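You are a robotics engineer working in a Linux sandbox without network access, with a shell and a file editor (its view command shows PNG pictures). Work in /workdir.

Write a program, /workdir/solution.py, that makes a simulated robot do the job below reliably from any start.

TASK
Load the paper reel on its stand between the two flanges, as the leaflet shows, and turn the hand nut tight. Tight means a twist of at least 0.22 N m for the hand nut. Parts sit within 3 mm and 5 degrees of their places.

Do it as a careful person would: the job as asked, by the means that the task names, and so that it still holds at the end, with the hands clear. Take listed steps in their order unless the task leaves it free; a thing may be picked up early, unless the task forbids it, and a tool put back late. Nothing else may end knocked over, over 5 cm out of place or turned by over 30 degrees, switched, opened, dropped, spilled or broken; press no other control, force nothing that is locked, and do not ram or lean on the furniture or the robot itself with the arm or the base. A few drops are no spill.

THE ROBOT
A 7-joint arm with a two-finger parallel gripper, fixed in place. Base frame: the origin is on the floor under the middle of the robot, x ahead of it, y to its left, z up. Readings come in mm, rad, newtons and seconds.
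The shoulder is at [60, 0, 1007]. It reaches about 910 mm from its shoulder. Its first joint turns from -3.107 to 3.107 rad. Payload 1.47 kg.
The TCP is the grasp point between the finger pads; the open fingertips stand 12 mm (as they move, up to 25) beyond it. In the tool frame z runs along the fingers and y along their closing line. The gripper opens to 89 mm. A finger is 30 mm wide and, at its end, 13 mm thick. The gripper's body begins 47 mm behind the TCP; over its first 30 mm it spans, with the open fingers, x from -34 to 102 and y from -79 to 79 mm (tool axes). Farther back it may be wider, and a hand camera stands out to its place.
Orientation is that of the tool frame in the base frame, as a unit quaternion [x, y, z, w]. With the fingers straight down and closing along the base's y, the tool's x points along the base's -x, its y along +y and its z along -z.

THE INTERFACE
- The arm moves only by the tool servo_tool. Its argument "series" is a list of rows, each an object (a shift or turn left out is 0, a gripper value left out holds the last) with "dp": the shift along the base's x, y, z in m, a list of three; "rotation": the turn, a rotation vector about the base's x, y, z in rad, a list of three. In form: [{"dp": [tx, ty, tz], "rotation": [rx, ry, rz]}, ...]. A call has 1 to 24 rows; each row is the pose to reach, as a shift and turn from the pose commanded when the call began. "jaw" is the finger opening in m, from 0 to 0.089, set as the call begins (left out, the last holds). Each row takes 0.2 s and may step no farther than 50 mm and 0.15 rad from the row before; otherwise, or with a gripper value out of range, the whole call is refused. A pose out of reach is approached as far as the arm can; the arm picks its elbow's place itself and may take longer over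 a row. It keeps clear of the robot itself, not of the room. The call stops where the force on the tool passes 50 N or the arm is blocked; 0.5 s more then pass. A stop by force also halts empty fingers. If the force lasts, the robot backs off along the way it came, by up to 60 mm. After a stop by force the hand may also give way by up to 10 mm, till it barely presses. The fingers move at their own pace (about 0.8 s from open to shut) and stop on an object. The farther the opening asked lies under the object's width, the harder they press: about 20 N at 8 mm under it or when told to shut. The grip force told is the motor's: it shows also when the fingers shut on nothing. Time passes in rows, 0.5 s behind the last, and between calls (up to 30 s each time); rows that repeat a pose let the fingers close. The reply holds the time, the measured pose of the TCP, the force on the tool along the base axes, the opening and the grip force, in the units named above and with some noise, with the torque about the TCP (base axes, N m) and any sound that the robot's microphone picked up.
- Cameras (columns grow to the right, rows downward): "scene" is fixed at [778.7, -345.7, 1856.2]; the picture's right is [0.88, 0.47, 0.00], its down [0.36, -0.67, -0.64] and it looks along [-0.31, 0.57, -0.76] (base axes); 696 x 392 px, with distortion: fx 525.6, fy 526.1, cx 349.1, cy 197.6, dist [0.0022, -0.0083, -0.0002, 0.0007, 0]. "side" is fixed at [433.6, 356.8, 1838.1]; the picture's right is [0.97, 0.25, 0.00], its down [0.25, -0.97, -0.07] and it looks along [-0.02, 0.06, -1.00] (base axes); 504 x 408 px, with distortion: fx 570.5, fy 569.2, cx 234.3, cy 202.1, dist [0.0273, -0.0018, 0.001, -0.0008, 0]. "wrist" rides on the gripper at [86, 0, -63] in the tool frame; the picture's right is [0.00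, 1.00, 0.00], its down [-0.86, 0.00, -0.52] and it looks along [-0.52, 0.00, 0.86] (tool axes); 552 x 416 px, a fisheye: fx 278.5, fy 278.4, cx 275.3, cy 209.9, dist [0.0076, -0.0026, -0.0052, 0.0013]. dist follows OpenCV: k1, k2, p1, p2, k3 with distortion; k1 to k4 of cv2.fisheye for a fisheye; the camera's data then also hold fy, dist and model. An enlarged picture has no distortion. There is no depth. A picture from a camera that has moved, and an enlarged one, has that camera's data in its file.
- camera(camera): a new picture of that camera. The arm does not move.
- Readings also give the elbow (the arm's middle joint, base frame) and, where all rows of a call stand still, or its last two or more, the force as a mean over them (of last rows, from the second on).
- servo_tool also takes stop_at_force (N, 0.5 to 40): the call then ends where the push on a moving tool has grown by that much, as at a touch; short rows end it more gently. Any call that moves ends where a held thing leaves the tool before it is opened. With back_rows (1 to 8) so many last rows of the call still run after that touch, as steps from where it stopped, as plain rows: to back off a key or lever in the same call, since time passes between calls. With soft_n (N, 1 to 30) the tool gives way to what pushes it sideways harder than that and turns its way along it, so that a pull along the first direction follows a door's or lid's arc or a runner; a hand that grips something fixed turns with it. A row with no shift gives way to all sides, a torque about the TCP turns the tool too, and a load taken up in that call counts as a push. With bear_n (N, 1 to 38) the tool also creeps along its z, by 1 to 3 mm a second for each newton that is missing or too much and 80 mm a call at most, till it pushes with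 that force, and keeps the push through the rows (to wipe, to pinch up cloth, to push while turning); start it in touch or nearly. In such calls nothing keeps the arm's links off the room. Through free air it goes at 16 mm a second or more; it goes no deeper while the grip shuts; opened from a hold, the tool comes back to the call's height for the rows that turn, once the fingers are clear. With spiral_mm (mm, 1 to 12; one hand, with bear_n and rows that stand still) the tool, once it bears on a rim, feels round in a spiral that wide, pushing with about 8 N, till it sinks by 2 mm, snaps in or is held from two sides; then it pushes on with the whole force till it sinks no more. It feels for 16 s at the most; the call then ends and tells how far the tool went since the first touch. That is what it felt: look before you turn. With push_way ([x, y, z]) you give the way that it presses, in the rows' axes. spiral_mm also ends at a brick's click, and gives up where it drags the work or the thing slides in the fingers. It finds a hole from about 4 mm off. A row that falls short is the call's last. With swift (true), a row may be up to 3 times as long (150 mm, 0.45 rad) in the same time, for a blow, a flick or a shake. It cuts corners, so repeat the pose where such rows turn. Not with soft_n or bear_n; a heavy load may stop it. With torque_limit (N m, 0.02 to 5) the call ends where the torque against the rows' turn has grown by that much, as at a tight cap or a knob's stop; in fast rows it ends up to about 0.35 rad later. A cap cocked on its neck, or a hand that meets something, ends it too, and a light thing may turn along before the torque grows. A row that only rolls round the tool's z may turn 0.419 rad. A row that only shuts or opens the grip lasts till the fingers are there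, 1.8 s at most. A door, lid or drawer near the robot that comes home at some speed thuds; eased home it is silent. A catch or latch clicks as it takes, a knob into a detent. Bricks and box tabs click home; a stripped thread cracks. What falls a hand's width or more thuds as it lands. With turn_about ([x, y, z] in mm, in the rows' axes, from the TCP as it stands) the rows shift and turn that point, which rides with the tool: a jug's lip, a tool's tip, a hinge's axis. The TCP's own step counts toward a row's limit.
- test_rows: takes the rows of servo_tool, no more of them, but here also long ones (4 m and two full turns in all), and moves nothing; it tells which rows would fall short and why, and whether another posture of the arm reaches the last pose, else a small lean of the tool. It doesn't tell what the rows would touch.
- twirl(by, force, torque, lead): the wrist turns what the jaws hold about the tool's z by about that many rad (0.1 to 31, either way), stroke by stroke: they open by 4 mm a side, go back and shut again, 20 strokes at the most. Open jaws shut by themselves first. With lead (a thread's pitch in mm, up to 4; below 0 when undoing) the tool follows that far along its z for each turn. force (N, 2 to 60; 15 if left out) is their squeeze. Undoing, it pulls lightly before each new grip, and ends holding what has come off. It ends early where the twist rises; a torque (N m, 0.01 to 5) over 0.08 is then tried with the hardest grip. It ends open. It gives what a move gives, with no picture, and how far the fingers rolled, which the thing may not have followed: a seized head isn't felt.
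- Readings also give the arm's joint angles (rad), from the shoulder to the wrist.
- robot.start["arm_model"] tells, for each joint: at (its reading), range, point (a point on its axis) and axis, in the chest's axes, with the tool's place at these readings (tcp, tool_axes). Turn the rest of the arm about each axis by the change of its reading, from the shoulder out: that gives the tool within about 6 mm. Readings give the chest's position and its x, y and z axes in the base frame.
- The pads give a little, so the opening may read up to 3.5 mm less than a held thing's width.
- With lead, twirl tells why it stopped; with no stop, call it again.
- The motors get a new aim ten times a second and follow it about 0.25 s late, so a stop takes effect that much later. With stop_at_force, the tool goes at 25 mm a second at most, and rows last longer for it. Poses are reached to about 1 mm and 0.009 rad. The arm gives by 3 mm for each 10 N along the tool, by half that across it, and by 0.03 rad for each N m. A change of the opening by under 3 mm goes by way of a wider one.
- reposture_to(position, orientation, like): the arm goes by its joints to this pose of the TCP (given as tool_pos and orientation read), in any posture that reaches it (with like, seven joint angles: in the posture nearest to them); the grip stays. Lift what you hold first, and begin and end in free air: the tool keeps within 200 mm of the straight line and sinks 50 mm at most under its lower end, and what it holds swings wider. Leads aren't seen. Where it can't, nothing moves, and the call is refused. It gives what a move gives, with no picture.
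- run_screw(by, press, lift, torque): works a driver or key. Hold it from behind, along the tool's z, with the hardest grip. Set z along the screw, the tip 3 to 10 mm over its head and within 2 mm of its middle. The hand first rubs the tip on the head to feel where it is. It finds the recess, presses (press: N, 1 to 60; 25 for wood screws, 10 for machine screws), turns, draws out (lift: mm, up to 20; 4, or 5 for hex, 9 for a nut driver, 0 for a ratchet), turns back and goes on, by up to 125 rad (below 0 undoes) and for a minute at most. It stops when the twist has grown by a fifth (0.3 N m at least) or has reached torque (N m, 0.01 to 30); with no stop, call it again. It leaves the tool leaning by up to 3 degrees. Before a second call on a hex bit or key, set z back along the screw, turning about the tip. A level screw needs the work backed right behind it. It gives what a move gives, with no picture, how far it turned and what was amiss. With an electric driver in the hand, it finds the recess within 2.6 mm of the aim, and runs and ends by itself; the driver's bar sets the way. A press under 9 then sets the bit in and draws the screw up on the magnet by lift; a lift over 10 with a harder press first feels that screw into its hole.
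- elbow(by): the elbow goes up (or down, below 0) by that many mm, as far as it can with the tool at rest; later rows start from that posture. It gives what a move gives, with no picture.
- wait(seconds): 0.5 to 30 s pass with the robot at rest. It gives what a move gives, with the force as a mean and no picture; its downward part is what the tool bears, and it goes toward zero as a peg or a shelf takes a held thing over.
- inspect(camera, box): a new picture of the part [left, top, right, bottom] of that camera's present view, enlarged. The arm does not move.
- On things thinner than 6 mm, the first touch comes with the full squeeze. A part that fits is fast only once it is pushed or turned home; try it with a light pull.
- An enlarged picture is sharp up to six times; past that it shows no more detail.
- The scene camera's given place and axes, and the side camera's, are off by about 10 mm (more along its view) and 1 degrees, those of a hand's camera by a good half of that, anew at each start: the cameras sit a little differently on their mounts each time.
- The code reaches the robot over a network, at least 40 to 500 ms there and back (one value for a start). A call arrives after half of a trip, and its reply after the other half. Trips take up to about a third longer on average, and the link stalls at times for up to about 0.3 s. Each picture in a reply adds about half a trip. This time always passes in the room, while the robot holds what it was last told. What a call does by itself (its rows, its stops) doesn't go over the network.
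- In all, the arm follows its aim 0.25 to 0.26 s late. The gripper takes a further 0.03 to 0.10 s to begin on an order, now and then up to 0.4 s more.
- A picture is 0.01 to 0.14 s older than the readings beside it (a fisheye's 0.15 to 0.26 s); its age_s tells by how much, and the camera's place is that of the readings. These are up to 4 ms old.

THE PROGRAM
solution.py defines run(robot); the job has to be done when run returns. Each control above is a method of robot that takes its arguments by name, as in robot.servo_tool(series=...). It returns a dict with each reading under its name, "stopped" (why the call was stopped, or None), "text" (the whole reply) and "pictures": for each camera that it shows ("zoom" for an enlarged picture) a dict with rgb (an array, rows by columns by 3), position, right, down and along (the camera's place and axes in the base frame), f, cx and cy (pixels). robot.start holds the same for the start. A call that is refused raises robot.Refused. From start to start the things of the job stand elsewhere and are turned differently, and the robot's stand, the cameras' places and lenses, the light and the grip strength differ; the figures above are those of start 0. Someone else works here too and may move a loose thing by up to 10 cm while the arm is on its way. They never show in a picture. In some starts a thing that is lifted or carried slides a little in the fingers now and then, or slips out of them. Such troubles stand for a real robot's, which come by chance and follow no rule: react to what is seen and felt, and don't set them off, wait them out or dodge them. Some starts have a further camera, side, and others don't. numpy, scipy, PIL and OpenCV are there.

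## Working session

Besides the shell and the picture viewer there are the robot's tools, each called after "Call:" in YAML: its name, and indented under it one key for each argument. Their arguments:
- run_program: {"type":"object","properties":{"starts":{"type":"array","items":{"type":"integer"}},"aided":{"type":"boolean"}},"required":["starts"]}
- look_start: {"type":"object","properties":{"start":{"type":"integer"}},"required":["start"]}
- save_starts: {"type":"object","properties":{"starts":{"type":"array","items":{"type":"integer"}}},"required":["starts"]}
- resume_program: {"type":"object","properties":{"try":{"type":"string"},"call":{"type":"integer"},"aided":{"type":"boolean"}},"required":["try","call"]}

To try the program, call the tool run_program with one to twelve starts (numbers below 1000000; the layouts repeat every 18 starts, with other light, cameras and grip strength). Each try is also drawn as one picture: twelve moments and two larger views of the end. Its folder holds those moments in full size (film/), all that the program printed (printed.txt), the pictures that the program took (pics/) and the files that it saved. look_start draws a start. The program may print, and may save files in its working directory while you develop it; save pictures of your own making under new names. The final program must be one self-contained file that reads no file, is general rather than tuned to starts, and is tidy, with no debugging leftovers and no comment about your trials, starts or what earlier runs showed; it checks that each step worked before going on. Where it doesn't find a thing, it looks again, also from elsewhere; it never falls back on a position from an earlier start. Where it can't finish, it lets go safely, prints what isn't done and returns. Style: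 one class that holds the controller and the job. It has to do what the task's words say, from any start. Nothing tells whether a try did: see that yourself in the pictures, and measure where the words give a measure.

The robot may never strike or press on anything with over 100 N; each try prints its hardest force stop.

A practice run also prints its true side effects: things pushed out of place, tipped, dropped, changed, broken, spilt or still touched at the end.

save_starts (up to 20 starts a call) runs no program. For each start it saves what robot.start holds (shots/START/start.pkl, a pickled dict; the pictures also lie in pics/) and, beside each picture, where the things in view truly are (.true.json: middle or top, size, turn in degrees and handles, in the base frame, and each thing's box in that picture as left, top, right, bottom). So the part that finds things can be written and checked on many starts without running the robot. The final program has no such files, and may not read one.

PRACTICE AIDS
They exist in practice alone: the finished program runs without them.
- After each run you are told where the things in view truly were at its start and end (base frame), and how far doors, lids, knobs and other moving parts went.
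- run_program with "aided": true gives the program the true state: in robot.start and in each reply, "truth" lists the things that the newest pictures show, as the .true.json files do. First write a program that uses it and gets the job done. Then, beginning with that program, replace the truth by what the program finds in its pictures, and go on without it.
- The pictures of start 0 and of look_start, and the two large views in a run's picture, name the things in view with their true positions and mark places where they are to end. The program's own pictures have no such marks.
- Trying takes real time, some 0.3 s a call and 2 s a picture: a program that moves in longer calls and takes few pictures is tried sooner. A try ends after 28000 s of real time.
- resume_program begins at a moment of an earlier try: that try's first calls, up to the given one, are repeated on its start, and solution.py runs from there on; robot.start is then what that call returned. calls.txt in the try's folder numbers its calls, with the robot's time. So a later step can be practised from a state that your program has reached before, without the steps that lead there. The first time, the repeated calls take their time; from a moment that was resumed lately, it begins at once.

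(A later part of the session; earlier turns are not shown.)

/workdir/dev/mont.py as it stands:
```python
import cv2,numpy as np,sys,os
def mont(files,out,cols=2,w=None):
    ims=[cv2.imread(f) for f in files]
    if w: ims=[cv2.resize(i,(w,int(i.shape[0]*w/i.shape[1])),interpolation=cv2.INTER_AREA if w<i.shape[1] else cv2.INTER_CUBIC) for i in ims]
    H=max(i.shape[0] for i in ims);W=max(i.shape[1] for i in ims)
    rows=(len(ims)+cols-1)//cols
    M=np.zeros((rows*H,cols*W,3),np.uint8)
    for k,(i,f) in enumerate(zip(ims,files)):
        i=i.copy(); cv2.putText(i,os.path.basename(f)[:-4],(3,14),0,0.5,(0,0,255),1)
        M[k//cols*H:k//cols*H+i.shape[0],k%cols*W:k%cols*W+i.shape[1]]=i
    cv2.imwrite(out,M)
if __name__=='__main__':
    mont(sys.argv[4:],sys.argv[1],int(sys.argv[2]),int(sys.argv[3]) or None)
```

Call:
run_program:
  starts: [117,118,119,120,121,122,123,124,125,22,31]
  aided: true

```text
start 117: the program ran to its end; ended at 19 s after 19 calls; force stops 0; side effects: none; picture: runs/013_start117/film.png
truly, at the start (base frame, mm): bronze bush middle [412.0, 510.0, 747.0], turned 128.0 degrees; hardboard flange middle [138.0, 529.0, 761.0], turned -37.0 degrees; paper reel middle [298.0, 647.0, 770.0], turned 165.0 degrees; hardboard flange middle [467.0, 218.0, 761.0], turned -75.0 degrees; brake collar middle [555.0, 373.0, 748.0], turned 54.0 degrees; hand nut middle [592.0, 455.0, 752.0], turned -24.0 degrees
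truly, at the end (base frame, mm): bronze bush middle [412.0, 510.0, 747.0], turned 128.0 degrees; hardboard flange middle [138.0, 529.0, 761.0], turned -37.0 degrees; paper reel middle [298.0, 647.0, 770.0], turned 165.0 degrees; hardboard flange middle [467.0, 218.0, 761.0], turned -75.0 degrees; brake collar middle [555.0, 373.0, 748.0], turned 54.0 degrees; hand nut middle [592.0, 455.0, 752.0], turned -24.0 degrees; leaflet middle [600.0, 676.0, 873.0], turned -45.0 degrees
[359. 427. 752.] [1.087, -0.201, -0.14, 2.562, -0.105, 0.236, 0.082]

start 118: the program ran to its end; ended at 16 s after 19 calls; force stops 0; side effects: none; picture: runs/013_start118/film.png
truly, at the start (base frame, mm): bronze bush middle [454.0, 520.0, 747.0], turned 69.0 degrees; hardboard flange middle [92.0, 611.0, 761.0], turned 104.0 degrees; paper reel middle [242.0, 757.0, 770.0], turned -43.0 degrees; hardboard flange middle [350.0, 354.0, 761.0], turned -74.0 degrees; brake collar middle [388.0, 569.0, 748.0], turned -154.0 degrees; hand nut middle [583.0, 315.0, 752.0], turned 159.0 degrees
truly, at the end (base frame, mm): bronze bush middle [454.0, 520.0, 747.0], turned 69.0 degrees; hardboard flange middle [92.0, 611.0, 761.0], turned 104.0 degrees; paper reel middle [242.0, 757.0, 770.0], turned -43.0 degrees; hardboard flange middle [350.0, 354.0, 761.0], turned -74.0 degrees; brake collar middle [388.0, 569.0, 748.0], turned -154.0 degrees; hand nut middle [583.0, 315.0, 752.0], turned 159.0 degrees; leaflet middle [514.0, 769.0, 873.0], turned -49.0 degrees
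[281. 490. 752.] [1.557, -0.155, -0.429, 2.501, -0.209, 0.246, 0.155]

start 119: the program ran to its end; ended at 20 s after 19 calls; force stops 0; side effects: none; picture: runs/013_start119/film.png
truly, at the start (base frame, mm): bronze bush middle [358.0, 456.0, 747.0], turned -105.0 degrees; hardboard flange middle [74.0, 554.0, 761.0], turned 147.0 degrees; paper reel middle [258.0, 628.0, 770.0], turned 49.0 degrees; hardboard flange middle [422.0, 237.0, 761.0], turned -59.0 degrees; brake collar middle [485.0, 379.0, 748.0], turned 124.0 degrees; hand nut middle [587.0, 382.0, 752.0], turned -96.0 degrees; new element middle [573.0, -28.0, 756.0], turned -45.0 degrees; burnt element middle [647.0, 11.0, 742.0], turned -43.0 degrees
truly, at the end (base frame, mm): bronze bush middle [358.0, 456.0, 747.0], turned -105.0 degrees; hardboard flange middle [74.0, 554.0, 761.0], turned 147.0 degrees; paper reel middle [258.0, 628.0, 770.0], turned 49.0 degrees; hardboard flange middle [422.0, 237.0, 761.0], turned -59.0 degrees; brake collar middle [485.0, 379.0, 748.0], turned 124.0 degrees; hand nut middle [587.0, 382.0, 752.0], turned -96.0 degrees; leaflet middle [520.0, 676.0, 873.0], turned -48.0 degrees
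[278. 418. 752.] [1.292, -0.386, -0.237, 2.716, -0.274, 0.271, 0.208]

start 120: the program ran to its end; ended at 20 s after 19 calls; force stops 0; side effects: none; picture: runs/013_start120/film.png
truly, at the start (base frame, mm): bronze bush middle [701.0, -77.0, 747.0], turned 175.0 degrees; hardboard flange middle [467.0, 188.0, 761.0], turned 9.0 degrees; paper reel middle [653.0, 172.0, 770.0], turned 99.0 degrees; hardboard flange middle [501.0, -176.0, 761.0], turned -112.0 degrees; brake collar middle [630.0, -18.0, 748.0], turned 62.0 degrees; hand nut middle [719.0, -304.0, 752.0], turned -58.0 degrees
truly, at the end (base frame, mm): bronze bush middle [701.0, -77.0, 747.0], turned 175.0 degrees; hardboard flange middle [467.0, 188.0, 761.0], turned 9.0 degrees; paper reel middle [653.0, 172.0, 770.0], turned 99.0 degrees; hardboard flange middle [501.0, -176.0, 761.0], turned -112.0 degrees; brake collar middle [630.0, -18.0, 748.0], turned 62.0 degrees; hand nut middle [719.0, -304.0, 752.0], turned -58.0 degrees; leaflet middle [896.0, 89.0, 873.0], turned -97.0 degrees
[545. -14. 752.] [0.487, -0.375, -0.571, 2.644, -0.552, 0.319, 0.403]

start 121: the program ran to its end; ended at 18 s after 19 calls; force stops 0; side effects: none; picture: runs/013_start121/film.png
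truly, at the start (base frame, mm): bronze bush middle [655.0, 337.0, 747.0], turned -137.0 degrees; hardboard flange middle [178.0, 582.0, 761.0], turned 138.0 degrees; paper reel middle [326.0, 718.0, 770.0], turned 21.0 degrees; hardboard flange middle [377.0, 428.0, 761.0], turned -28.0 degrees; brake collar middle [438.0, 579.0, 748.0], turned 155.0 degrees; hand nut middle [598.0, 443.0, 752.0], turned 113.0 degrees
truly, at the end (base frame, mm): bronze bush middle [655.0, 337.0, 747.0], turned -137.0 degrees; hardboard flange middle [178.0, 582.0, 761.0], turned 138.0 degrees; paper reel middle [326.0, 718.0, 770.0], turned 21.0 degrees; hardboard flange middle [377.0, 428.0, 761.0], turned -28.0 degrees; brake collar middle [438.0, 579.0, 748.0], turned 155.0 degrees; hand nut middle [598.0, 443.0, 752.0], turned 113.0 degrees; leaflet middle [560.0, 788.0, 873.0], turned -46.0 degrees
[320. 529. 752.] [1.321, 0.016, -0.208, 2.321, 0.021, 0.265, -0.017]

start 122: the program ran to its end; ended at 27 s after 19 calls; force stops 0; side effects: none; picture: runs/013_start122/film.png
truly, at the start (base frame, mm): bronze bush middle [314.0, 304.0, 747.0], turned 29.0 degrees; hardboard flange middle [268.0, 469.0, 761.0], turned 138.0 degrees; paper reel middle [382.0, 600.0, 770.0], turned 39.0 degrees; hardboard flange middle [481.0, 242.0, 761.0], turned -56.0 degrees; brake collar middle [605.0, 358.0, 748.0], turned 104.0 degrees; hand nut middle [623.0, 458.0, 752.0], turned 138.0 degrees
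truly, at the end (base frame, mm): bronze bush middle [314.0, 304.0, 747.0], turned 29.0 degrees; hardboard flange middle [268.0, 469.0, 761.0], turned 138.0 degrees; paper reel middle [382.0, 600.0, 770.0], turned 39.0 degrees; hardboard flange middle [481.0, 242.0, 761.0], turned -56.0 degrees; brake collar middle [605.0, 358.0, 748.0], turned 104.0 degrees; hand nut middle [623.0, 458.0, 752.0], turned 138.0 degrees; leaflet middle [601.0, 723.0, 873.0], turned -34.0 degrees
[425. 430. 752.] [1.15, -0.058, -0.288, 2.407, -0.066, 0.253, 0.052]

start 123: the program ran to its end; ended at 17 s after 19 calls; force stops 0; side effects: none; picture: runs/013_start123/film.png
truly, at the start (base frame, mm): bronze bush middle [635.0, 424.0, 747.0], turned 36.0 degrees; hardboard flange middle [169.0, 430.0, 761.0], turned 48.0 degrees; paper reel middle [243.0, 660.0, 770.0], turned 106.0 degrees; hardboard flange middle [391.0, 308.0, 761.0], turned -44.0 degrees; brake collar middle [594.0, 287.0, 748.0], turned -1.0 degrees; hand nut middle [520.0, 361.0, 752.0], turned 115.0 degrees
truly, at the end (base frame, mm): bronze bush middle [635.0, 424.0, 747.0], turned 36.0 degrees; hardboard flange middle [169.0, 430.0, 761.0], turned 48.0 degrees; paper reel middle [243.0, 660.0, 770.0], turned 106.0 degrees; hardboard flange middle [391.0, 308.0, 761.0], turned -44.0 degrees; brake collar middle [594.0, 287.0, 748.0], turned -1.0 degrees; hand nut middle [520.0, 361.0, 752.0], turned 115.0 degrees; leaflet middle [491.0, 700.0, 873.0], turned -44.0 degrees
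[281. 424. 752.] [1.272, -0.365, -0.208, 2.698, -0.218, 0.267, 0.161]

start 124: the program ran to its end; ended at 21 s after 19 calls; force stops 0; side effects: none; picture: runs/013_start124/film.png
truly, at the start (base frame, mm): bronze bush middle [627.0, 197.0, 747.0], turned -136.0 degrees; hardboard flange middle [256.0, 435.0, 761.0], turned -8.0 degrees; paper reel middle [475.0, 553.0, 770.0], turned -4.0 degrees; hardboard flange middle [471.0, 262.0, 761.0], turned -43.0 degrees; brake collar middle [587.0, 442.0, 748.0], turned 121.0 degrees; hand nut middle [579.0, 340.0, 752.0], turned 175.0 degrees
truly, at the end (base frame, mm): bronze bush middle [627.0, 197.0, 747.0], turned -136.0 degrees; hardboard flange middle [256.0, 435.0, 761.0], turned -8.0 degrees; paper reel middle [475.0, 553.0, 770.0], turned -4.0 degrees; hardboard flange middle [471.0, 262.0, 761.0], turned -43.0 degrees; brake collar middle [587.0, 442.0, 748.0], turned 121.0 degrees; hand nut middle [579.0, 340.0, 752.0], turned 175.0 degrees; leaflet middle [676.0, 701.0, 873.0], turned -45.0 degrees
[428. 424. 752.] [0.976, -0.066, -0.122, 2.416, -0.049, 0.258, 0.04]

start 125: the program ran to its end; ended at 17 s after 19 calls; force stops 0; side effects: none; picture: runs/013_start125/film.png
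truly, at the start (base frame, mm): bronze bush middle [295.0, 329.0, 747.0], turned 84.0 degrees; hardboard flange middle [160.0, 506.0, 761.0], turned 125.0 degrees; paper reel middle [249.0, 683.0, 770.0], turned 56.0 degrees; hardboard flange middle [480.0, 288.0, 761.0], turned -30.0 degrees; brake collar middle [345.0, 573.0, 748.0], turned 151.0 degrees; hand nut middle [570.0, 425.0, 752.0], turned -33.0 degrees
truly, at the end (base frame, mm): bronze bush middle [295.0, 329.0, 747.0], turned 84.0 degrees; hardboard flange middle [160.0, 506.0, 761.0], turned 125.0 degrees; paper reel middle [249.0, 683.0, 770.0], turned 56.0 degrees; hardboard flange middle [480.0, 288.0, 761.0], turned -30.0 degrees; brake collar middle [345.0, 573.0, 748.0], turned 151.0 degrees; hand nut middle [570.0, 425.0, 752.0], turned -33.0 degrees; leaflet middle [637.0, 643.0, 873.0], turned -45.0 degrees
[320. 457. 752.] [1.15, -0.183, -0.103, 2.539, -0.077, 0.251, 0.061]

start 22: the program ran to its end; ended at 16 s after 19 calls; force stops 0; side effects: none; picture: runs/013_start22/film.png
truly, at the start (base frame, mm): bronze bush middle [390.0, 554.0, 747.0], turned -41.0 degrees; hardboard flange middle [111.0, 578.0, 761.0], turned 39.0 degrees; paper reel middle [275.0, 687.0, 770.0], turned -55.0 degrees; hardboard flange middle [360.0, 316.0, 761.0], turned -20.0 degrees; brake collar middle [458.0, 512.0, 748.0], turned 179.0 degrees; hand nut middle [561.0, 348.0, 752.0], turned 119.0 degrees
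truly, at the end (base frame, mm): bronze bush middle [390.0, 554.0, 747.0], turned -41.0 degrees; hardboard flange middle [111.0, 578.0, 761.0], turned 39.0 degrees; paper reel middle [275.0, 687.0, 770.0], turned -55.0 degrees; hardboard flange middle [360.0, 316.0, 761.0], turned -20.0 degrees; brake collar middle [458.0, 512.0, 748.0], turned 179.0 degrees; hand nut middle [561.0, 348.0, 752.0], turned 119.0 degrees; leaflet middle [498.0, 780.0, 873.0], turned -41.0 degrees
[281. 490. 752.] [1.096, -0.147, 0.056, 2.505, 0.017, 0.243, -0.005]

start 31: the program ran to its end; ended at 16 s after 19 calls; force stops 0; side effects: none; picture: runs/013_start31/film.png
truly, at the start (base frame, mm): bronze bush middle [655.0, 337.0, 747.0], turned -137.0 degrees; hardboard flange middle [178.0, 582.0, 761.0], turned 138.0 degrees; paper reel middle [326.0, 718.0, 770.0], turned 21.0 degrees; hardboard flange middle [378.0, 428.0, 761.0], turned -28.0 degrees; brake collar middle [438.0, 579.0, 748.0], turned 155.0 degrees; hand nut middle [599.0, 442.0, 752.0], turned 113.0 degrees; new element middle [608.0, 78.0, 756.0], turned -45.0 degrees
truly, at the end (base frame, mm): bronze bush middle [655.0, 337.0, 747.0], turned -137.0 degrees; hardboard flange middle [178.0, 582.0, 761.0], turned 138.0 degrees; paper reel middle [326.0, 718.0, 770.0], turned 21.0 degrees; hardboard flange middle [378.0, 428.0, 761.0], turned -28.0 degrees; brake collar middle [438.0, 579.0, 748.0], turned 155.0 degrees; hand nut middle [599.0, 442.0, 752.0], turned 113.0 degrees; leaflet middle [561.0, 788.0, 873.0], turned -46.0 degrees
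[320. 526. 752.] [1.166, 0.014, -0.056, 2.327, 0.005, 0.264, -0.009]
```

```bash
cd /workdir; ls runs/012_start108/pics | head -40; python3 dev/mont.py /tmp/m1.png 6 320 $(ls runs/012_start116/pics/*.png | grep -v '000_')
```

```text
000_scene.json
000_scene.png
000_side.json
000_side.png
000_wrist.json
000_wrist.png
004_wrist.json
004_wrist.png
005_zoom.json
005_zoom.png
006_zoom.json
006_zoom.png
008_wrist.json
008_wrist.png
009_zoom.json
009_zoom.png
010_zoom.json
010_zoom.png
013_wrist.json
013_wrist.png
014_zoom.json
014_zoom.png
015_zoom.json
015_zoom.png
017_wrist.json
017_wrist.png
018_zoom.json
018_zoom.png
019_zoom.json
019_zoom.png
020_zoom.json
020_zoom.png
021_zoom.json
021_zoom.png
```

View /tmp/m1.png

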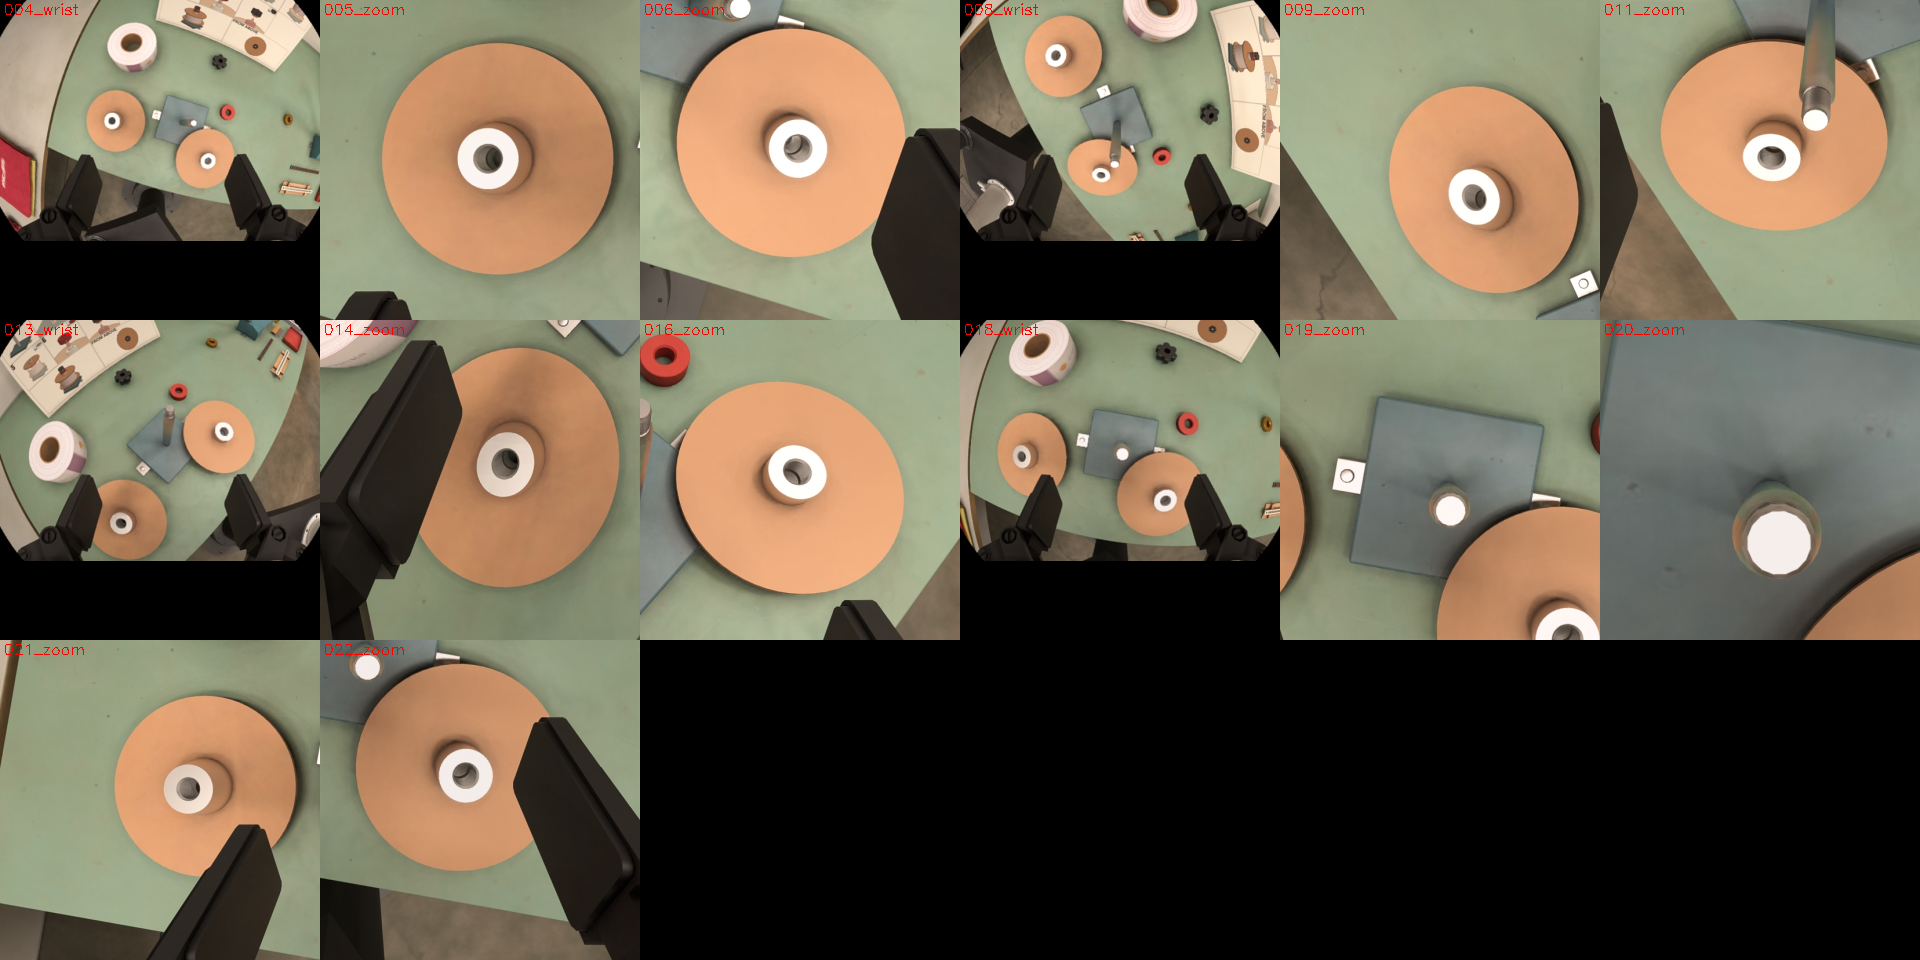

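```bash
cd /workdir; python3 - <<'E'
import pickle,glob,cv2,numpy as np
fs=sorted(glob.glob('runs/01[23]_start*/log.pkl'))
for key,w in (('A',380),('D_tip',270)):
    ims=[]
    for f in fs:
        L=dict(pickle.load(open(f,'rb'))); im=list(L[key]['pictures'].values())[0]['rgb'][:,:,::-1]
        h=w*416//552 if key=='A' else w
        im=cv2.resize(im,(w,h),interpolation=cv2.INTER_AREA); cv2.putText(im,f.split('start')[1].split('/')[0],(3,14),0,.5,(0,0,255)); ims.append(im)
    n=5 if key=='A' else 7
    while len(ims)%n: ims.append(0*ims[0])
    cv2.imwrite(f'/tmp/{key}.png',np.vstack([np.hstack(ims[i:i+n]) for i in range(0,len(ims),n)]))
E
```

```text
(no output)
```

View /tmp/A.png

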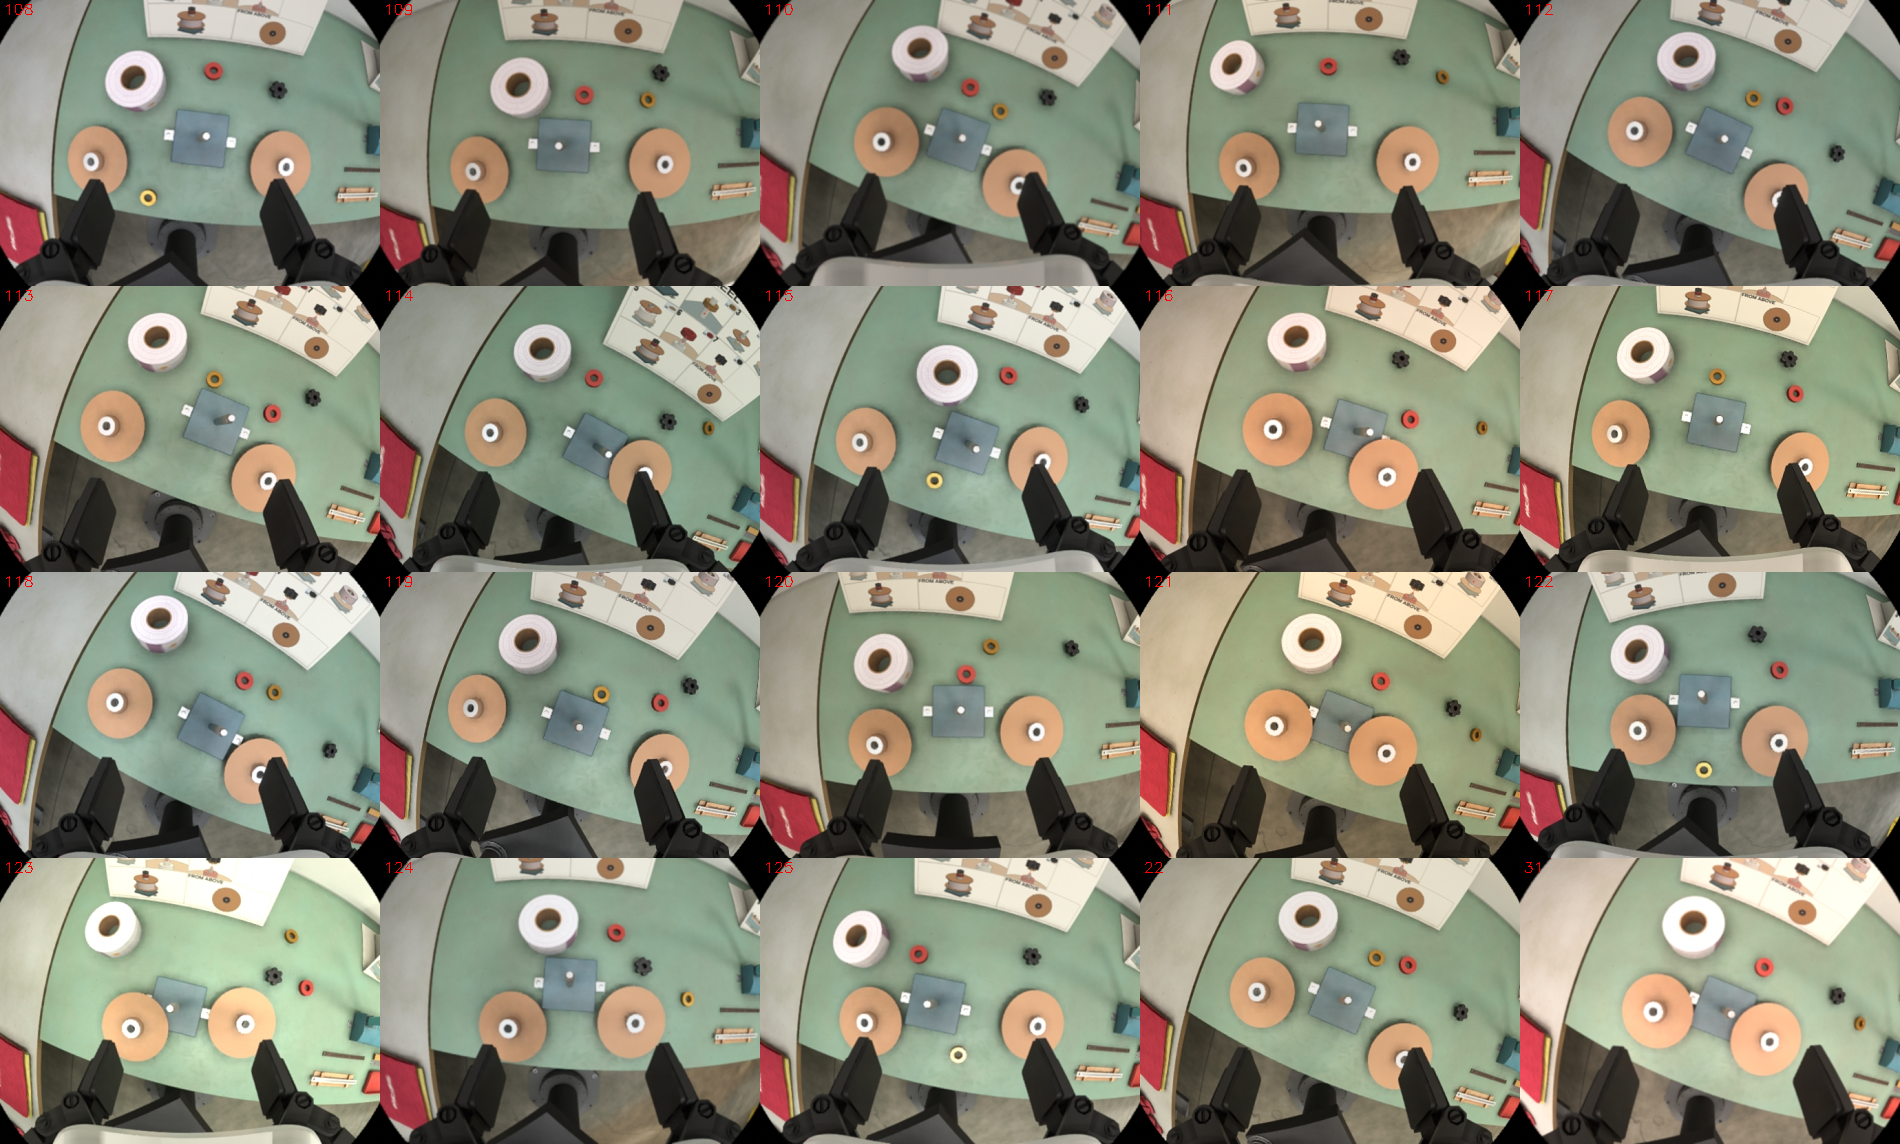

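View /tmp/D_tip.png

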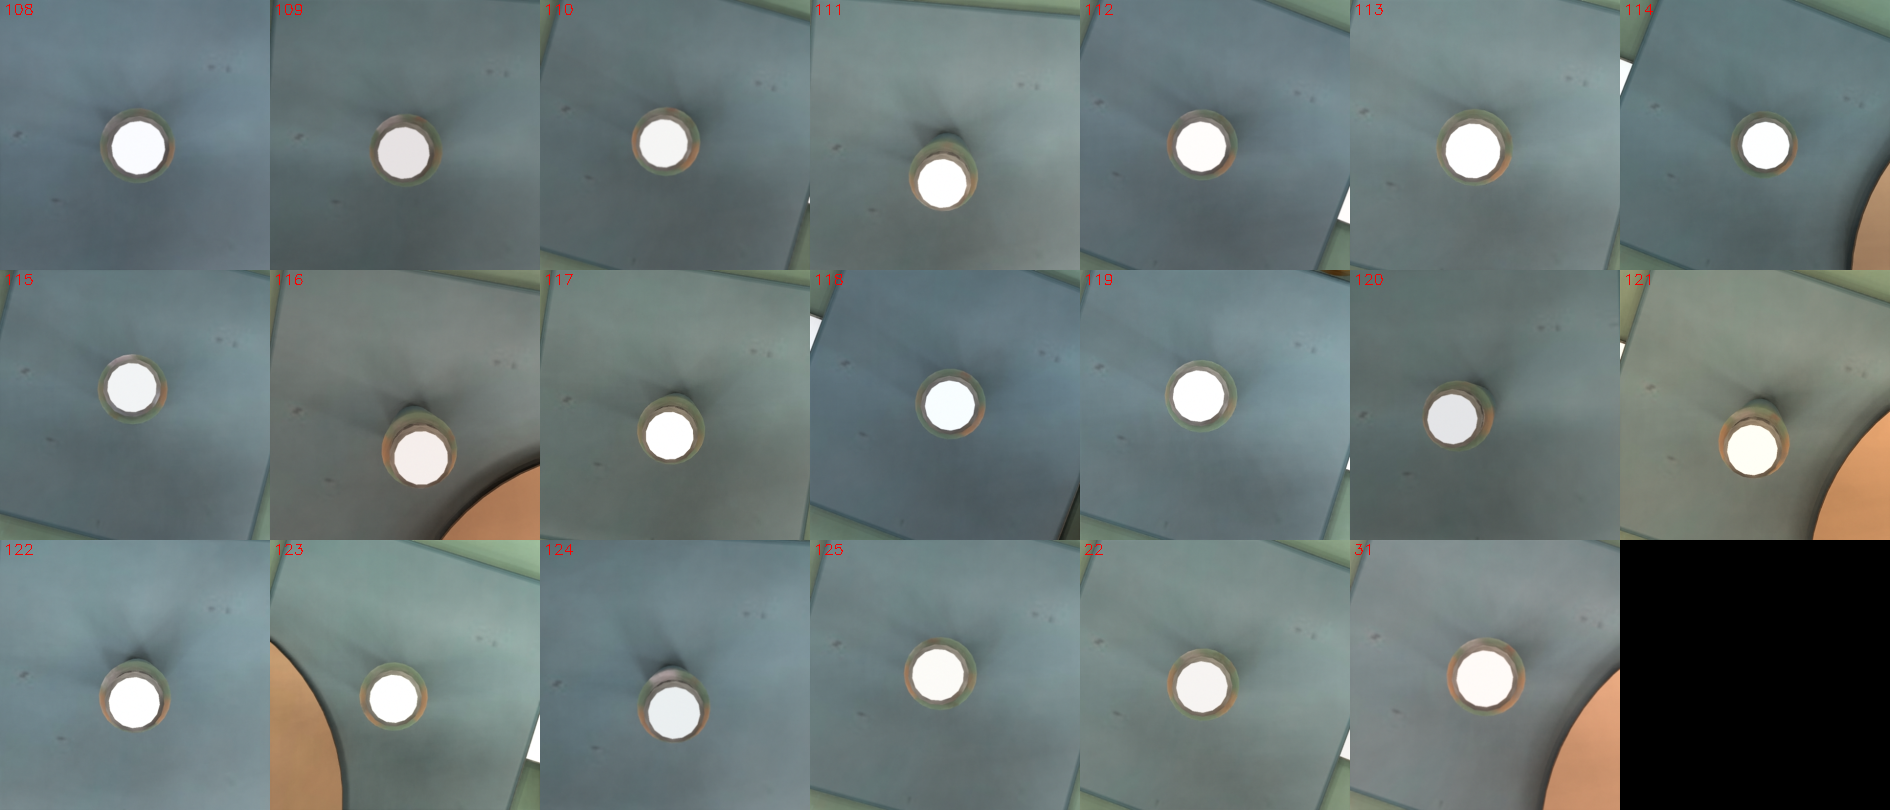

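```bash
cd /workdir; ls runs/005_start14/*.png | xargs -n1 basename | tr '\n' ' '; echo; ls runs/006_start14/*.png | xargs -n1 basename | tr '\n' ' '; python3 dev/mont.py /tmp/m1.png 6 320 runs/005_start14/z_{bush,collar,nut,reel}*.png
```

```text
film.png w_bush0_0.png w_bush0_1.png w_bush0_2.png w_collar0_0.png w_collar0_1.png w_flange0_0.png w_flange0_1.png w_flange0_2.png w_flange180_0.png w_flange180_1.png w_flange180_2.png w_nut0_0.png w_nut0_1.png w_reel0_0.png w_reel0_1.png w_reel0_2.png w_stand0.png w_stand1.png w_stand2.png w_tip0.png w_tip1.png w_tip2.png z_bush0_0.png z_bush0_1.png z_bush0_2.png z_collar0_0.png z_collar0_1.png z_flange0_0.png z_flange0_1.png z_flange0_2.png z_flange180_0.png z_flange180_1.png z_flange180_2.png z_nut0_0.png z_nut0_1.png z_reel0_0.png z_reel0_1.png z_reel0_2.png z_stand0.png z_stand1.png z_stand2.png z_tip0.png z_tip1.png z_tip2.png 
bush0_above.png bush0_above_s.png bush0_lift.png bush0_lift_s.png bush0_low.png bush0_low_s.png bush0_pre.png bush0_rel.png bush0_rel_s.png bush0_z0.png bush0_z1.png bush0_z2.png collar0_above.png collar0_above_s.png collar0_lift.png collar0_lift_s.png collar0_low.png collar0_low_s.png collar0_pre.png collar0_rel.png collar0_rel_s.png collar0_z0.png collar0_z1.png collar0_z2.png film.png flange0_above.png flange0_above_s.png flange0_lift.png flange0_lift_s.png flange0_low.png flange0_low_s.png flange0_pre.png flange0_rel.png flange0_rel_s.png flange0_z0.png flange0_z1.png flange0_z2.png flange180_above.png flange180_above_s.png flange180_lift.png flange180_lift_s.png flange180_low.png flange180_low_s.png flange180_pre.png flange180_rel.png flange180_rel_s.png flange180_z0.png flange180_z1.png flange180_z2.png nut0_above.png nut0_above_s.png nut0_lift.png nut0_lift_s.png nut0_low.png nut0_low_s.png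 nut0_pre.png nut0_z0.png nut0_z1.png reel0_above.png reel0_above_s.png reel0_lift.png reel0_lift_s.png reel0_low.png reel0_low_s.png reel0_pre.png reel0_rel.png reel0_rel_s.png reel0_z0.png reel0_z1.png reel0_z2.png tw0.png tw0_s.png tw1.png tw1_s.png tw2.png tw2_s.png 
```

View /tmp/m1.png

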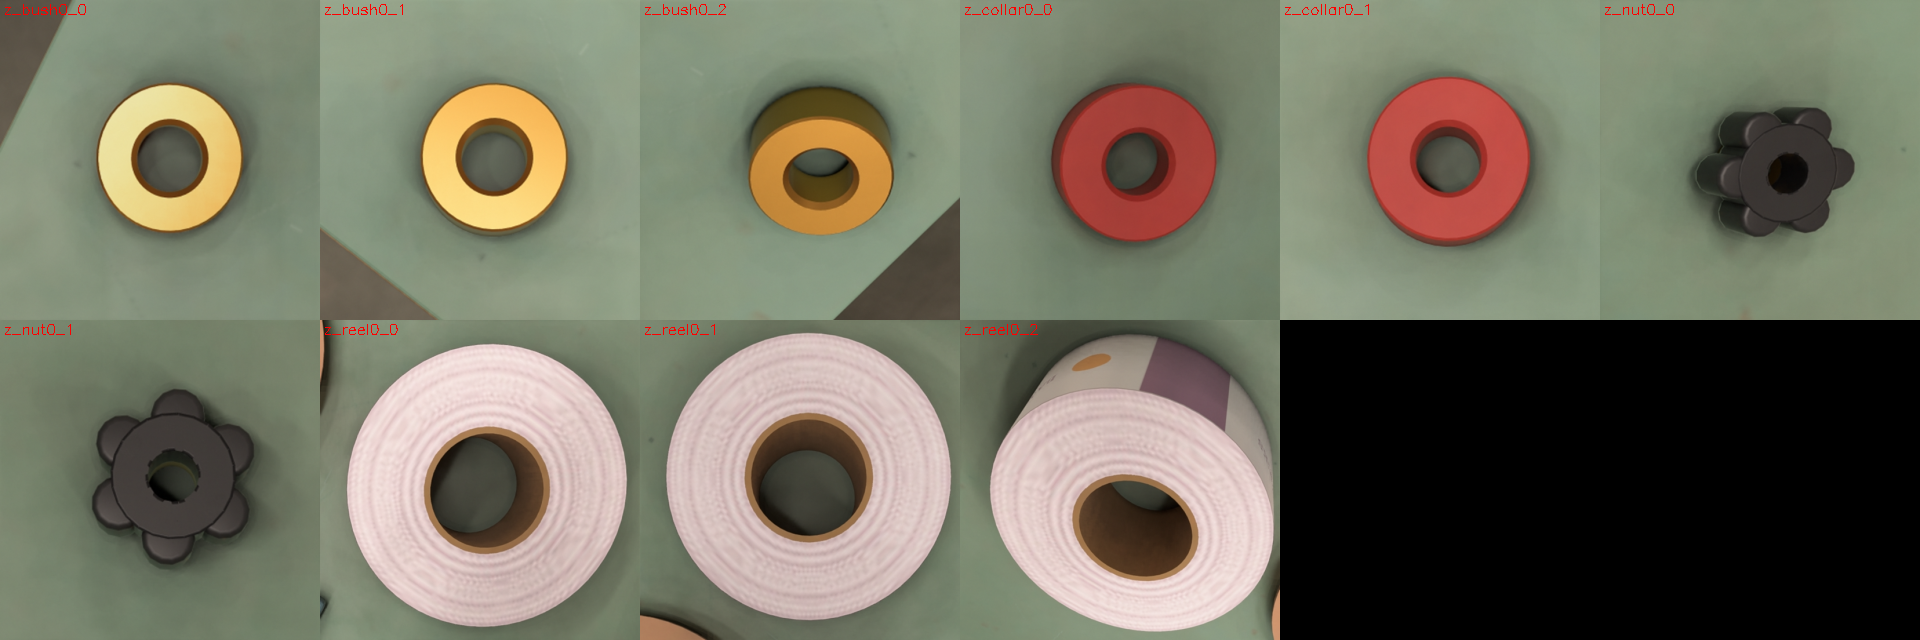

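```bash
cd /workdir; cat > dev/per.py <<'E'
from types import SimpleNamespace
import cv2
import numpy as np
from scipy.optimize import least_squares
from scipy.spatial.transform import Rotation

UP = np.array([0.0, 0.0, 1.0])
CELL = 3.0
class Per:
    def __init__(self, start):
        self.reading = start
        self.bench = 740.0
        self.shoulder = np.array([60., 0, 1007])
        xs, ys = np.meshgrid(np.arange(-400, 1000, CELL), np.arange(-950, 950, CELL))
        self.grid = np.stack([xs, ys], -1)
        away = np.linalg.norm(self.grid - self.shoulder[:2], axis=-1)
        self.workspace = (away > 250) & (away < 950)
        wrist = start['pictures']['wrist']
        axes = np.column_stack([wrist['right'], wrist['down'], wrist['along']])
        self.mount = np.r_[axes.T @ (wrist['position'] - np.array(start['tool_pos'])), 0, 0, 0]

    def view(self, picture, tool=None):
        axes = Rotation.from_matrix(np.column_stack([picture['right'], picture['down'], picture['along']])).as_matrix()
        view = SimpleNamespace(rgb=picture['rgb'], fisheye=picture.get('model') == 'fisheye', dist=picture.get('dist'),
                               focal=np.array([picture['f'], picture.get('fy', picture['f'])]),
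                               middle=np.array([picture['cx'], picture['cy']]),
                               place=np.array(picture['position']), axes=axes, told_axes=axes, tool=tool)
        if tool is not None:
            self.mount_view(view, self.mount)
        return view

    @staticmethod
    def mount_view(view, mount):
        view.place = view.tool + view.told_axes @ mount[:3]
        view.axes = view.told_axes @ Rotation.from_rotvec(mount[3:]).as_matrix()

    @staticmethod
    def project(view, points):
        ray = (points - view.place) @ view.axes
        side, depth = ray[..., :2], ray[..., 2:]
        if view.fisheye:
            off = np.linalg.norm(side, axis=-1, keepdims=True) + 1e-9
            angle = np.minimum(np.arctan2(off, depth), 1.4)
            flat = side / off * angle * np.polyval([*view.dist[::-1], 1], angle ** 2)
        else:
            flat = side / np.maximum(depth, 1.0)
        return view.middle + view.focal * flat

    @staticmethod
    def rings(part, top, lean=(0, 0), count=72):
        """Points on the circular edges of a part, and their outward directions."""
        angle = np.linspace(0, 2 * np.pi, count, endpoint=False)
        outward = np.column_stack([np.cos(angle), np.sin(angle), np.zeros(count)])
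        points = np.vstack([radius * outward - depth * UP for radius, depth in part.edges])
        return top + Rotation.from_rotvec([*lean, 0]).apply(points)

    def outline(self, view, part, top, lean=(0, 0)):
        pixels = self.project(view, self.rings(part, top, lean)).reshape(len(part.edges), -1, 2)
        along = (np.roll(pixels, -1, 1) - np.roll(pixels, 1, 1)).reshape(-1, 2)
        return pixels.reshape(-1, 2), along[:, ::-1] * [1, -1] / np.linalg.norm(along, axis=1, keepdims=True)

    @staticmethod
    def sample(image, pixels):
        pixels = pixels.astype(np.float32)
        return cv2.remap(image, pixels[..., 0], pixels[..., 1], cv2.INTER_LINEAR, borderMode=cv2.BORDER_REPLICATE)

    def fit(self, view, part, guess, reach=12.0, rise=0.0, leaning=False):
        logs = np.log(view.rgb.astype(np.float32) + 12)
        scale = view.focal[0] / np.linalg.norm(guess - view.place)
        step = max(reach / 16, 1.5 / scale)
        blur = max(1.0, 0.55 * step * scale)
        soft = cv2.GaussianBlur(logs, (0, 0), blur)
        dy, dx = np.gradient(soft, axis=(0, 1))
        tensor = np.stack([((dx * dx - dy * dy).sum(-1)), (2 * dx * dy).sum(-1)], -1)
        tensor /= np.linalg.norm(tensor, axis=-1, keepdims=True) + (0.05 / blur) ** 2
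        steps = np.arange(-reach, reach + step / 2, step)
        shifts = np.stack(np.meshgrid(steps, steps, 0.0), -1).reshape(-1, 3)
        sight = (view.place - guess) / (view.place - guess)[2]
        best, top = -np.inf, guess
        for lift in np.linspace(-rise, rise, 1 + 2 * int(np.ceil(rise / 4))):
            middle = guess + lift * sight
            pixels, normals = self.outline(view, part, middle)
            doubled = np.column_stack([normals[:, 0] ** 2 - normals[:, 1] ** 2, 2 * normals.prod(1)])
            moved = self.project(view, self.rings(part, middle) + shifts[:, None])
            score = (self.sample(tensor, moved) * doubled).sum(-1).mean(-1)
            if score.max() > best:
                best, top = score.max(), middle + shifts[score.argmax()]
        sharp = cv2.GaussianBlur(logs, (0, 0), 0.9)
        start = np.r_[top[:2], guess[2], 0, 0]
        pose = np.r_[top, 0, 0]
        stiffness = np.array([0, 0, 0.3 if rise else 30, *[3 if leaning else 3000] * 2])
        for window in (2 * blur + 2, blur + 2, 2.5, 2):
            pixels, normals = self.outline(view, part, pose[:3], pose[3:])
            offsets = np.arange(-window - 0.75, window + 0.8, 0.25)
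            profile = self.sample(sharp, pixels[:, None] + offsets[:, None] * normals[:, None])
            slope = np.linalg.norm(profile[:, 6:] - profile[:, :-6], axis=-1)
            peak = slope.argmax(1)
            found = (peak > 0) & (peak < slope.shape[1] - 1) & (slope.max(1) > 0.04)
            edges = pixels + offsets[3:-3][peak, None] * normals
            def misfit(trial):
                across = ((self.project(view, self.rings(part, trial[:3], trial[3:])) - edges) * normals).sum(1)
                return np.r_[across * found, (trial - start) * stiffness * 0.1]
            pose = least_squares(misfit, pose, loss='cauchy', f_scale=window / 4, x_scale=[1, 1, 1, 0.02, 0.02]).x
        agree = (found & (np.abs(misfit(pose)[:-5]) < 1.0)).reshape(len(part.edges), -1).mean(1)
        return SimpleNamespace(top=pose[:3], lean=pose[3:], agree=agree, score=best, res=misfit(pose)[:-5].reshape(len(part.edges), -1))
E
cat > dev/t1.py <<'E'
from per import *
import pickle,glob,time
np.set_printoptions(suppress=True,precision=2,linewidth=200)
def load(f):
    log=pickle.load(open(f,'rb')); p=Per(log[0][1]); V={}; tool=None
    for n,r in log:
        if 'tool_pos' in r: tool=np.array(r['tool_pos'])
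        if n!='start' and r.get('pictures'): V[n]=p.view(list(r['pictures'].values())[0],tool)
    T={t['name'].split()[1]+(str(int(t['tilt'])) if 'flange' in t['name'] else ''):np.array(t['centre']) for t in log[0][1]['truth']}
    return p,V,T
rim=SimpleNamespace(edges=[(82.0,0)])
def calib(p,V,T,names='ABCD',show=True):
    P=[np.r_[T['flange0'][:2],763],np.r_[T['flange180'][:2],763]]; m0=p.mount.copy()
    for it in range(2):
        obs=[]
        for n in names:
            for k in (0,1):
                v=V.get(f'{n}_f{k}')
                if v is None: continue
                f=p.fit(v,rim,P[k],reach=18 if it==0 else 4,rise=12 if it==0 else 4)
                if f.agree[0]>.45: obs.append((v,k,(f.top-v.place)@v.axes,n,f.agree[0]))
        def res(x):
            return np.r_[np.ravel([v.tool+v.told_axes@(x[:3]+Rotation.from_rotvec(x[3:6]).apply(q*(1+x[12])))-x[6+3*k:9+3*k] for v,k,q,n,a in obs]),x[12]*50]
        x=least_squares(res,np.r_[p.mount,P[0],P[1],0],loss='soft_l1',f_scale=.3,x_scale=[1]*3+[.01]*3+[1]*6+[.01]).x
        p.mount=x[:6]; P=[x[6:9],x[9:12]]
        for v in V.values(): p.mount_view(v,p.mount)
    r=res(x)[:-1].reshape(-1,3)
    if show: print(len(obs),(x[:3]-m0[:3]),np.degrees(x[3:6]),'err',P[0]-[*T['flange0'][:2],760],P[1]-[*T['flange180'][:2],766],'sc %.4f'%x[12],'rms',r.std(0),'max %.2f'%abs(r).max(),'agree %.2f'%min(o[4] for o in obs))
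    return P
if __name__=='__main__':
  for f in sorted(glob.glob('/workdir/runs/01[23]_start*/log.pkl')):
    p,V,T=load(f); t=time.time(); print(f[-12:-8],end=' '); P=calib(p,V,T)
    tip=SimpleNamespace(edges=[(5.0,0)]); v=V['D_tip']
    g=p.fit(v,tip,np.r_[v.place[:2],897],reach=22,rise=0); g2=p.fit(v,tip,g.top,reach=2,rise=4)
    print('      tip',g.top,g.agree,round(g.score,2),g2.top,g2.agree,round(time.time()-t,1))
E
python3 dev/t1.py
```

```text
t108 8 [ 1.3   4.76 11.85] [-0.08  0.48  0.16] err [ 1.43 -0.76 -3.48] [ 0.77  0.13 -2.95] sc -0.0005 rms [0.14 0.36 0.29] max 0.70 agree 0.53
      tip [421.14 420.95 892.62] [1.] 0.95 [421.14 420.94 892.57] [1.] 2.7
t109 8 [10.45 -3.45  7.65] [-0.16 -0.87 -0.12] err [ 1.05 -0.61 -2.59] [ 0.11  1.15 -2.66] sc -0.0026 rms [0.1  0.29 0.14] max 0.56 agree 0.76
      tip [421.25 420.49 892.32] [1.] 0.95 [421.25 420.49 892.27] [1.] 2.2
t110 8 [ 0.41  5.37 -5.08] [-0.02 -0.26  0.74] err [ 1.11  0.9  -1.68] [-1.24 -0.28 -2.3 ] sc -0.0001 rms [0.11 0.18 0.13] max 0.34 agree 0.49
      tip [279.62 420.63 894.03] [1.] 0.97 [279.62 420.64 894.02] [1.] 2.3
t111 8 [ 3.64 -3.62 -1.24] [-0.93 -0.34  0.15] err [ 0.49 -0.41 -3.8 ] [ 1.47 -1.14 -3.12] sc 0.0025 rms [0.12 0.17 0.32] max 0.53 agree 0.72
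      tip [385.9  385.05 893.06] [1.] 0.99 [385.91 385.04 893.1 ] [1.] 2.1
t112 8 [ 1.39 -0.59  0.67] [-0.01  0.08  0.22] err [ 1.48  0.39 -2.75] [-0.14 -1.06 -2.72] sc 0.0003 rms [0.08 0.05 0.11] max 0.17 agree 0.69
      tip [280.17 490.65 893.4 ] [1.] 0.96 [280.16 490.65 893.35] [1.] 2.1
t113 8 [ 0.24 -2.92 12.  ] [-0.19  0.13 -0.46] err [-0.05  0.63 -0.9 ] [ 0.18 -0.08 -1.36] sc 0.0005 rms [0.08 0.1  0.22] max 0.47 agree 0.50
      tip [349.96 491.11 895.04] [1.] 0.98 [349.96 491.11 895.01] [1.] 2.0
t114 7 [ 6.08 -1.37 -7.42] [0.23 0.01 0.57] err [ 1.16  0.55 -1.2 ] [ 0.22 -0.54 -1.37] sc 0.0012 rms [0.09 0.1  0.12] max 0.21 agree 0.83
      tip [280.01 490.88 894.67] [1.] 0.97 [280.01 490.88 894.61] [1.] 2.0
t115 7 [-3.36  3.18 -4.08] [0.46 0.18 0.39] err [-1.26 -1.07 -0.55] [ 0.62 -0.31  0.01] sc 0.0027 rms [0.16 0.12 0.15] max 0.30 agree 0.82
      tip [314.56 455.97 895.96] [1.] 0.96 [314.56 455.97 895.94] [1.] 1.9
t116 8 [-1.47  3.45  8.32] [ 0.05 -0.31  0.61] err [0.76 1.58 0.17] [-0.6  -0.38 -0.4 ] sc 0.0012 rms [0.22 0.1  0.17] max 0.48 agree 0.76
      tip [350.27 420.26 896.12] [1.] 0.97 [350.26 420.26 896.05] [1.] 2.2
t117 7 [-3.34 -1.3  -8.61] [-0.56  0.01 -0.44] err [-3.04 -2.54 -3.2 ] [ 4.68  0.13 -1.24] sc 0.0082 rms [0.54 0.38 0.75] max 2.02 agree 0.67
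      tip [350.38 421.89 895.95] [1.] 0.98 [350.38 421.9  895.97] [1.] 2.1
t118 8 [-1.78 -2.18 -0.9 ] [-0.16  0.2  -0.06] err [ 0.29 -0.01  0.12] [-0.71 -0.2   0.02] sc -0.0013 rms [0.17 0.18 0.09] max 0.32 agree 0.76
      tip [279.26 491.45 895.27] [1.] 0.97 [279.26 491.45 895.26] [1.] 2.9
t119 8 [ 3.87 -0.84  1.73] [-0.35 -0.38 -1.  ] err [-1.52 -1.83  1.27] [0.63 1.65 1.95] sc -0.0004 rms [0.1  0.07 0.13] max 0.19 agree 0.61
      tip [278.9  421.26 896.74] [1.] 0.96 [278.89 421.26 896.59] [1.] 2.8
t120 8 [-3.46 -2.06  0.77] [-0.38 -1.14  0.16] err [-1.32 -1.37 -0.6 ] [ 0.74  0.58 -0.76] sc -0.0025 rms [0.11 0.12 0.12] max 0.23 agree 0.68
      tip [545.03  -0.07 893.96] [1.] 0.98 [545.03  -0.07 893.97] [1.] 2.9
t121 8 [-0.56 -9.19 -0.47] [-0.99 -0.2  -0.09] err [-0.71 -1.37 -0.09] [ 1.78  0.63 -0.19] sc 0.0015 rms [0.05 0.07 0.15] max 0.34 agree 0.79
      tip [315.05 527.19 896.03] [1.] 0.97 [315.05 527.19 896.04] [1.] 3.2
t122 8 [4.91 3.35 1.23] [-0.29 -0.14  0.59] err [0.29 0.64 0.2 ] [-0.96 -0.06  0.13] sc -0.0005 rms [0.06 0.07 0.16] max 0.30 agree 0.83
      tip [420.31 420.7  895.75] [1.] 0.97 [420.31 420.7  895.73] [1.] 3.1
t123 8 [ 0.48  0.18 -8.67] [ 0.03  0.33 -0.17] err [-0.56 -0.37  0.77] [0.05 0.92 0.86] sc -0.0004 rms [0.11 0.06 0.08] max 0.19 agree 0.86
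      tip [279.19 421.02 896.95] [1.] 0.96 [279.19 421.01 896.72] [1.] 3.1
t124 8 [-4.62  0.39  4.8 ] [ 0.05 -0.11  0.45] err [ 0.08 -0.04 -2.19] [ 0.23 -0.79 -1.71] sc 0.0022 rms [0.1  0.09 0.15] max 0.24 agree 0.85
      tip [420.77 420.31 894.72] [1.] 0.97 [420.77 420.31 894.74] [1.] 3.0
t125 8 [-0.94  2.8   3.16] [ 0.26 -0.38 -0.2 ] err [-0.16  0.85 -1.19] [ 0.24 -1.23 -0.74] sc 0.0029 rms [0.1  0.12 0.12] max 0.28 agree 0.75
      tip [314.49 455.93 895.61] [1.] 0.98 [314.49 455.93 895.5 ] [1.] 3.2
rt22 8 [ 0.45 -1.63  3.28] [ 0.01 -0.3   0.37] err [ 0.5   1.32 -0.75] [-0.64 -0.5  -1.13] sc 0.0014 rms [0.04 0.06 0.07] max 0.10 agree 0.75
      tip [279.28 491.3  895.27] [1.] 0.96 [279.27 491.3  895.2 ] [1.] 3.1
rt31 8 [-5.46  0.96 15.31] [ 0.18  0.22 -0.04] err [ 0.12 -0.   -0.13] [-0.87 -0.09  0.22] sc 0.0002 rms [0.14 0.13 0.09] max 0.27 agree 0.78
      tip [314.44 526.94 895.89] [1.] 0.98 [314.44 526.94 895.83] [1.] 3.4
```

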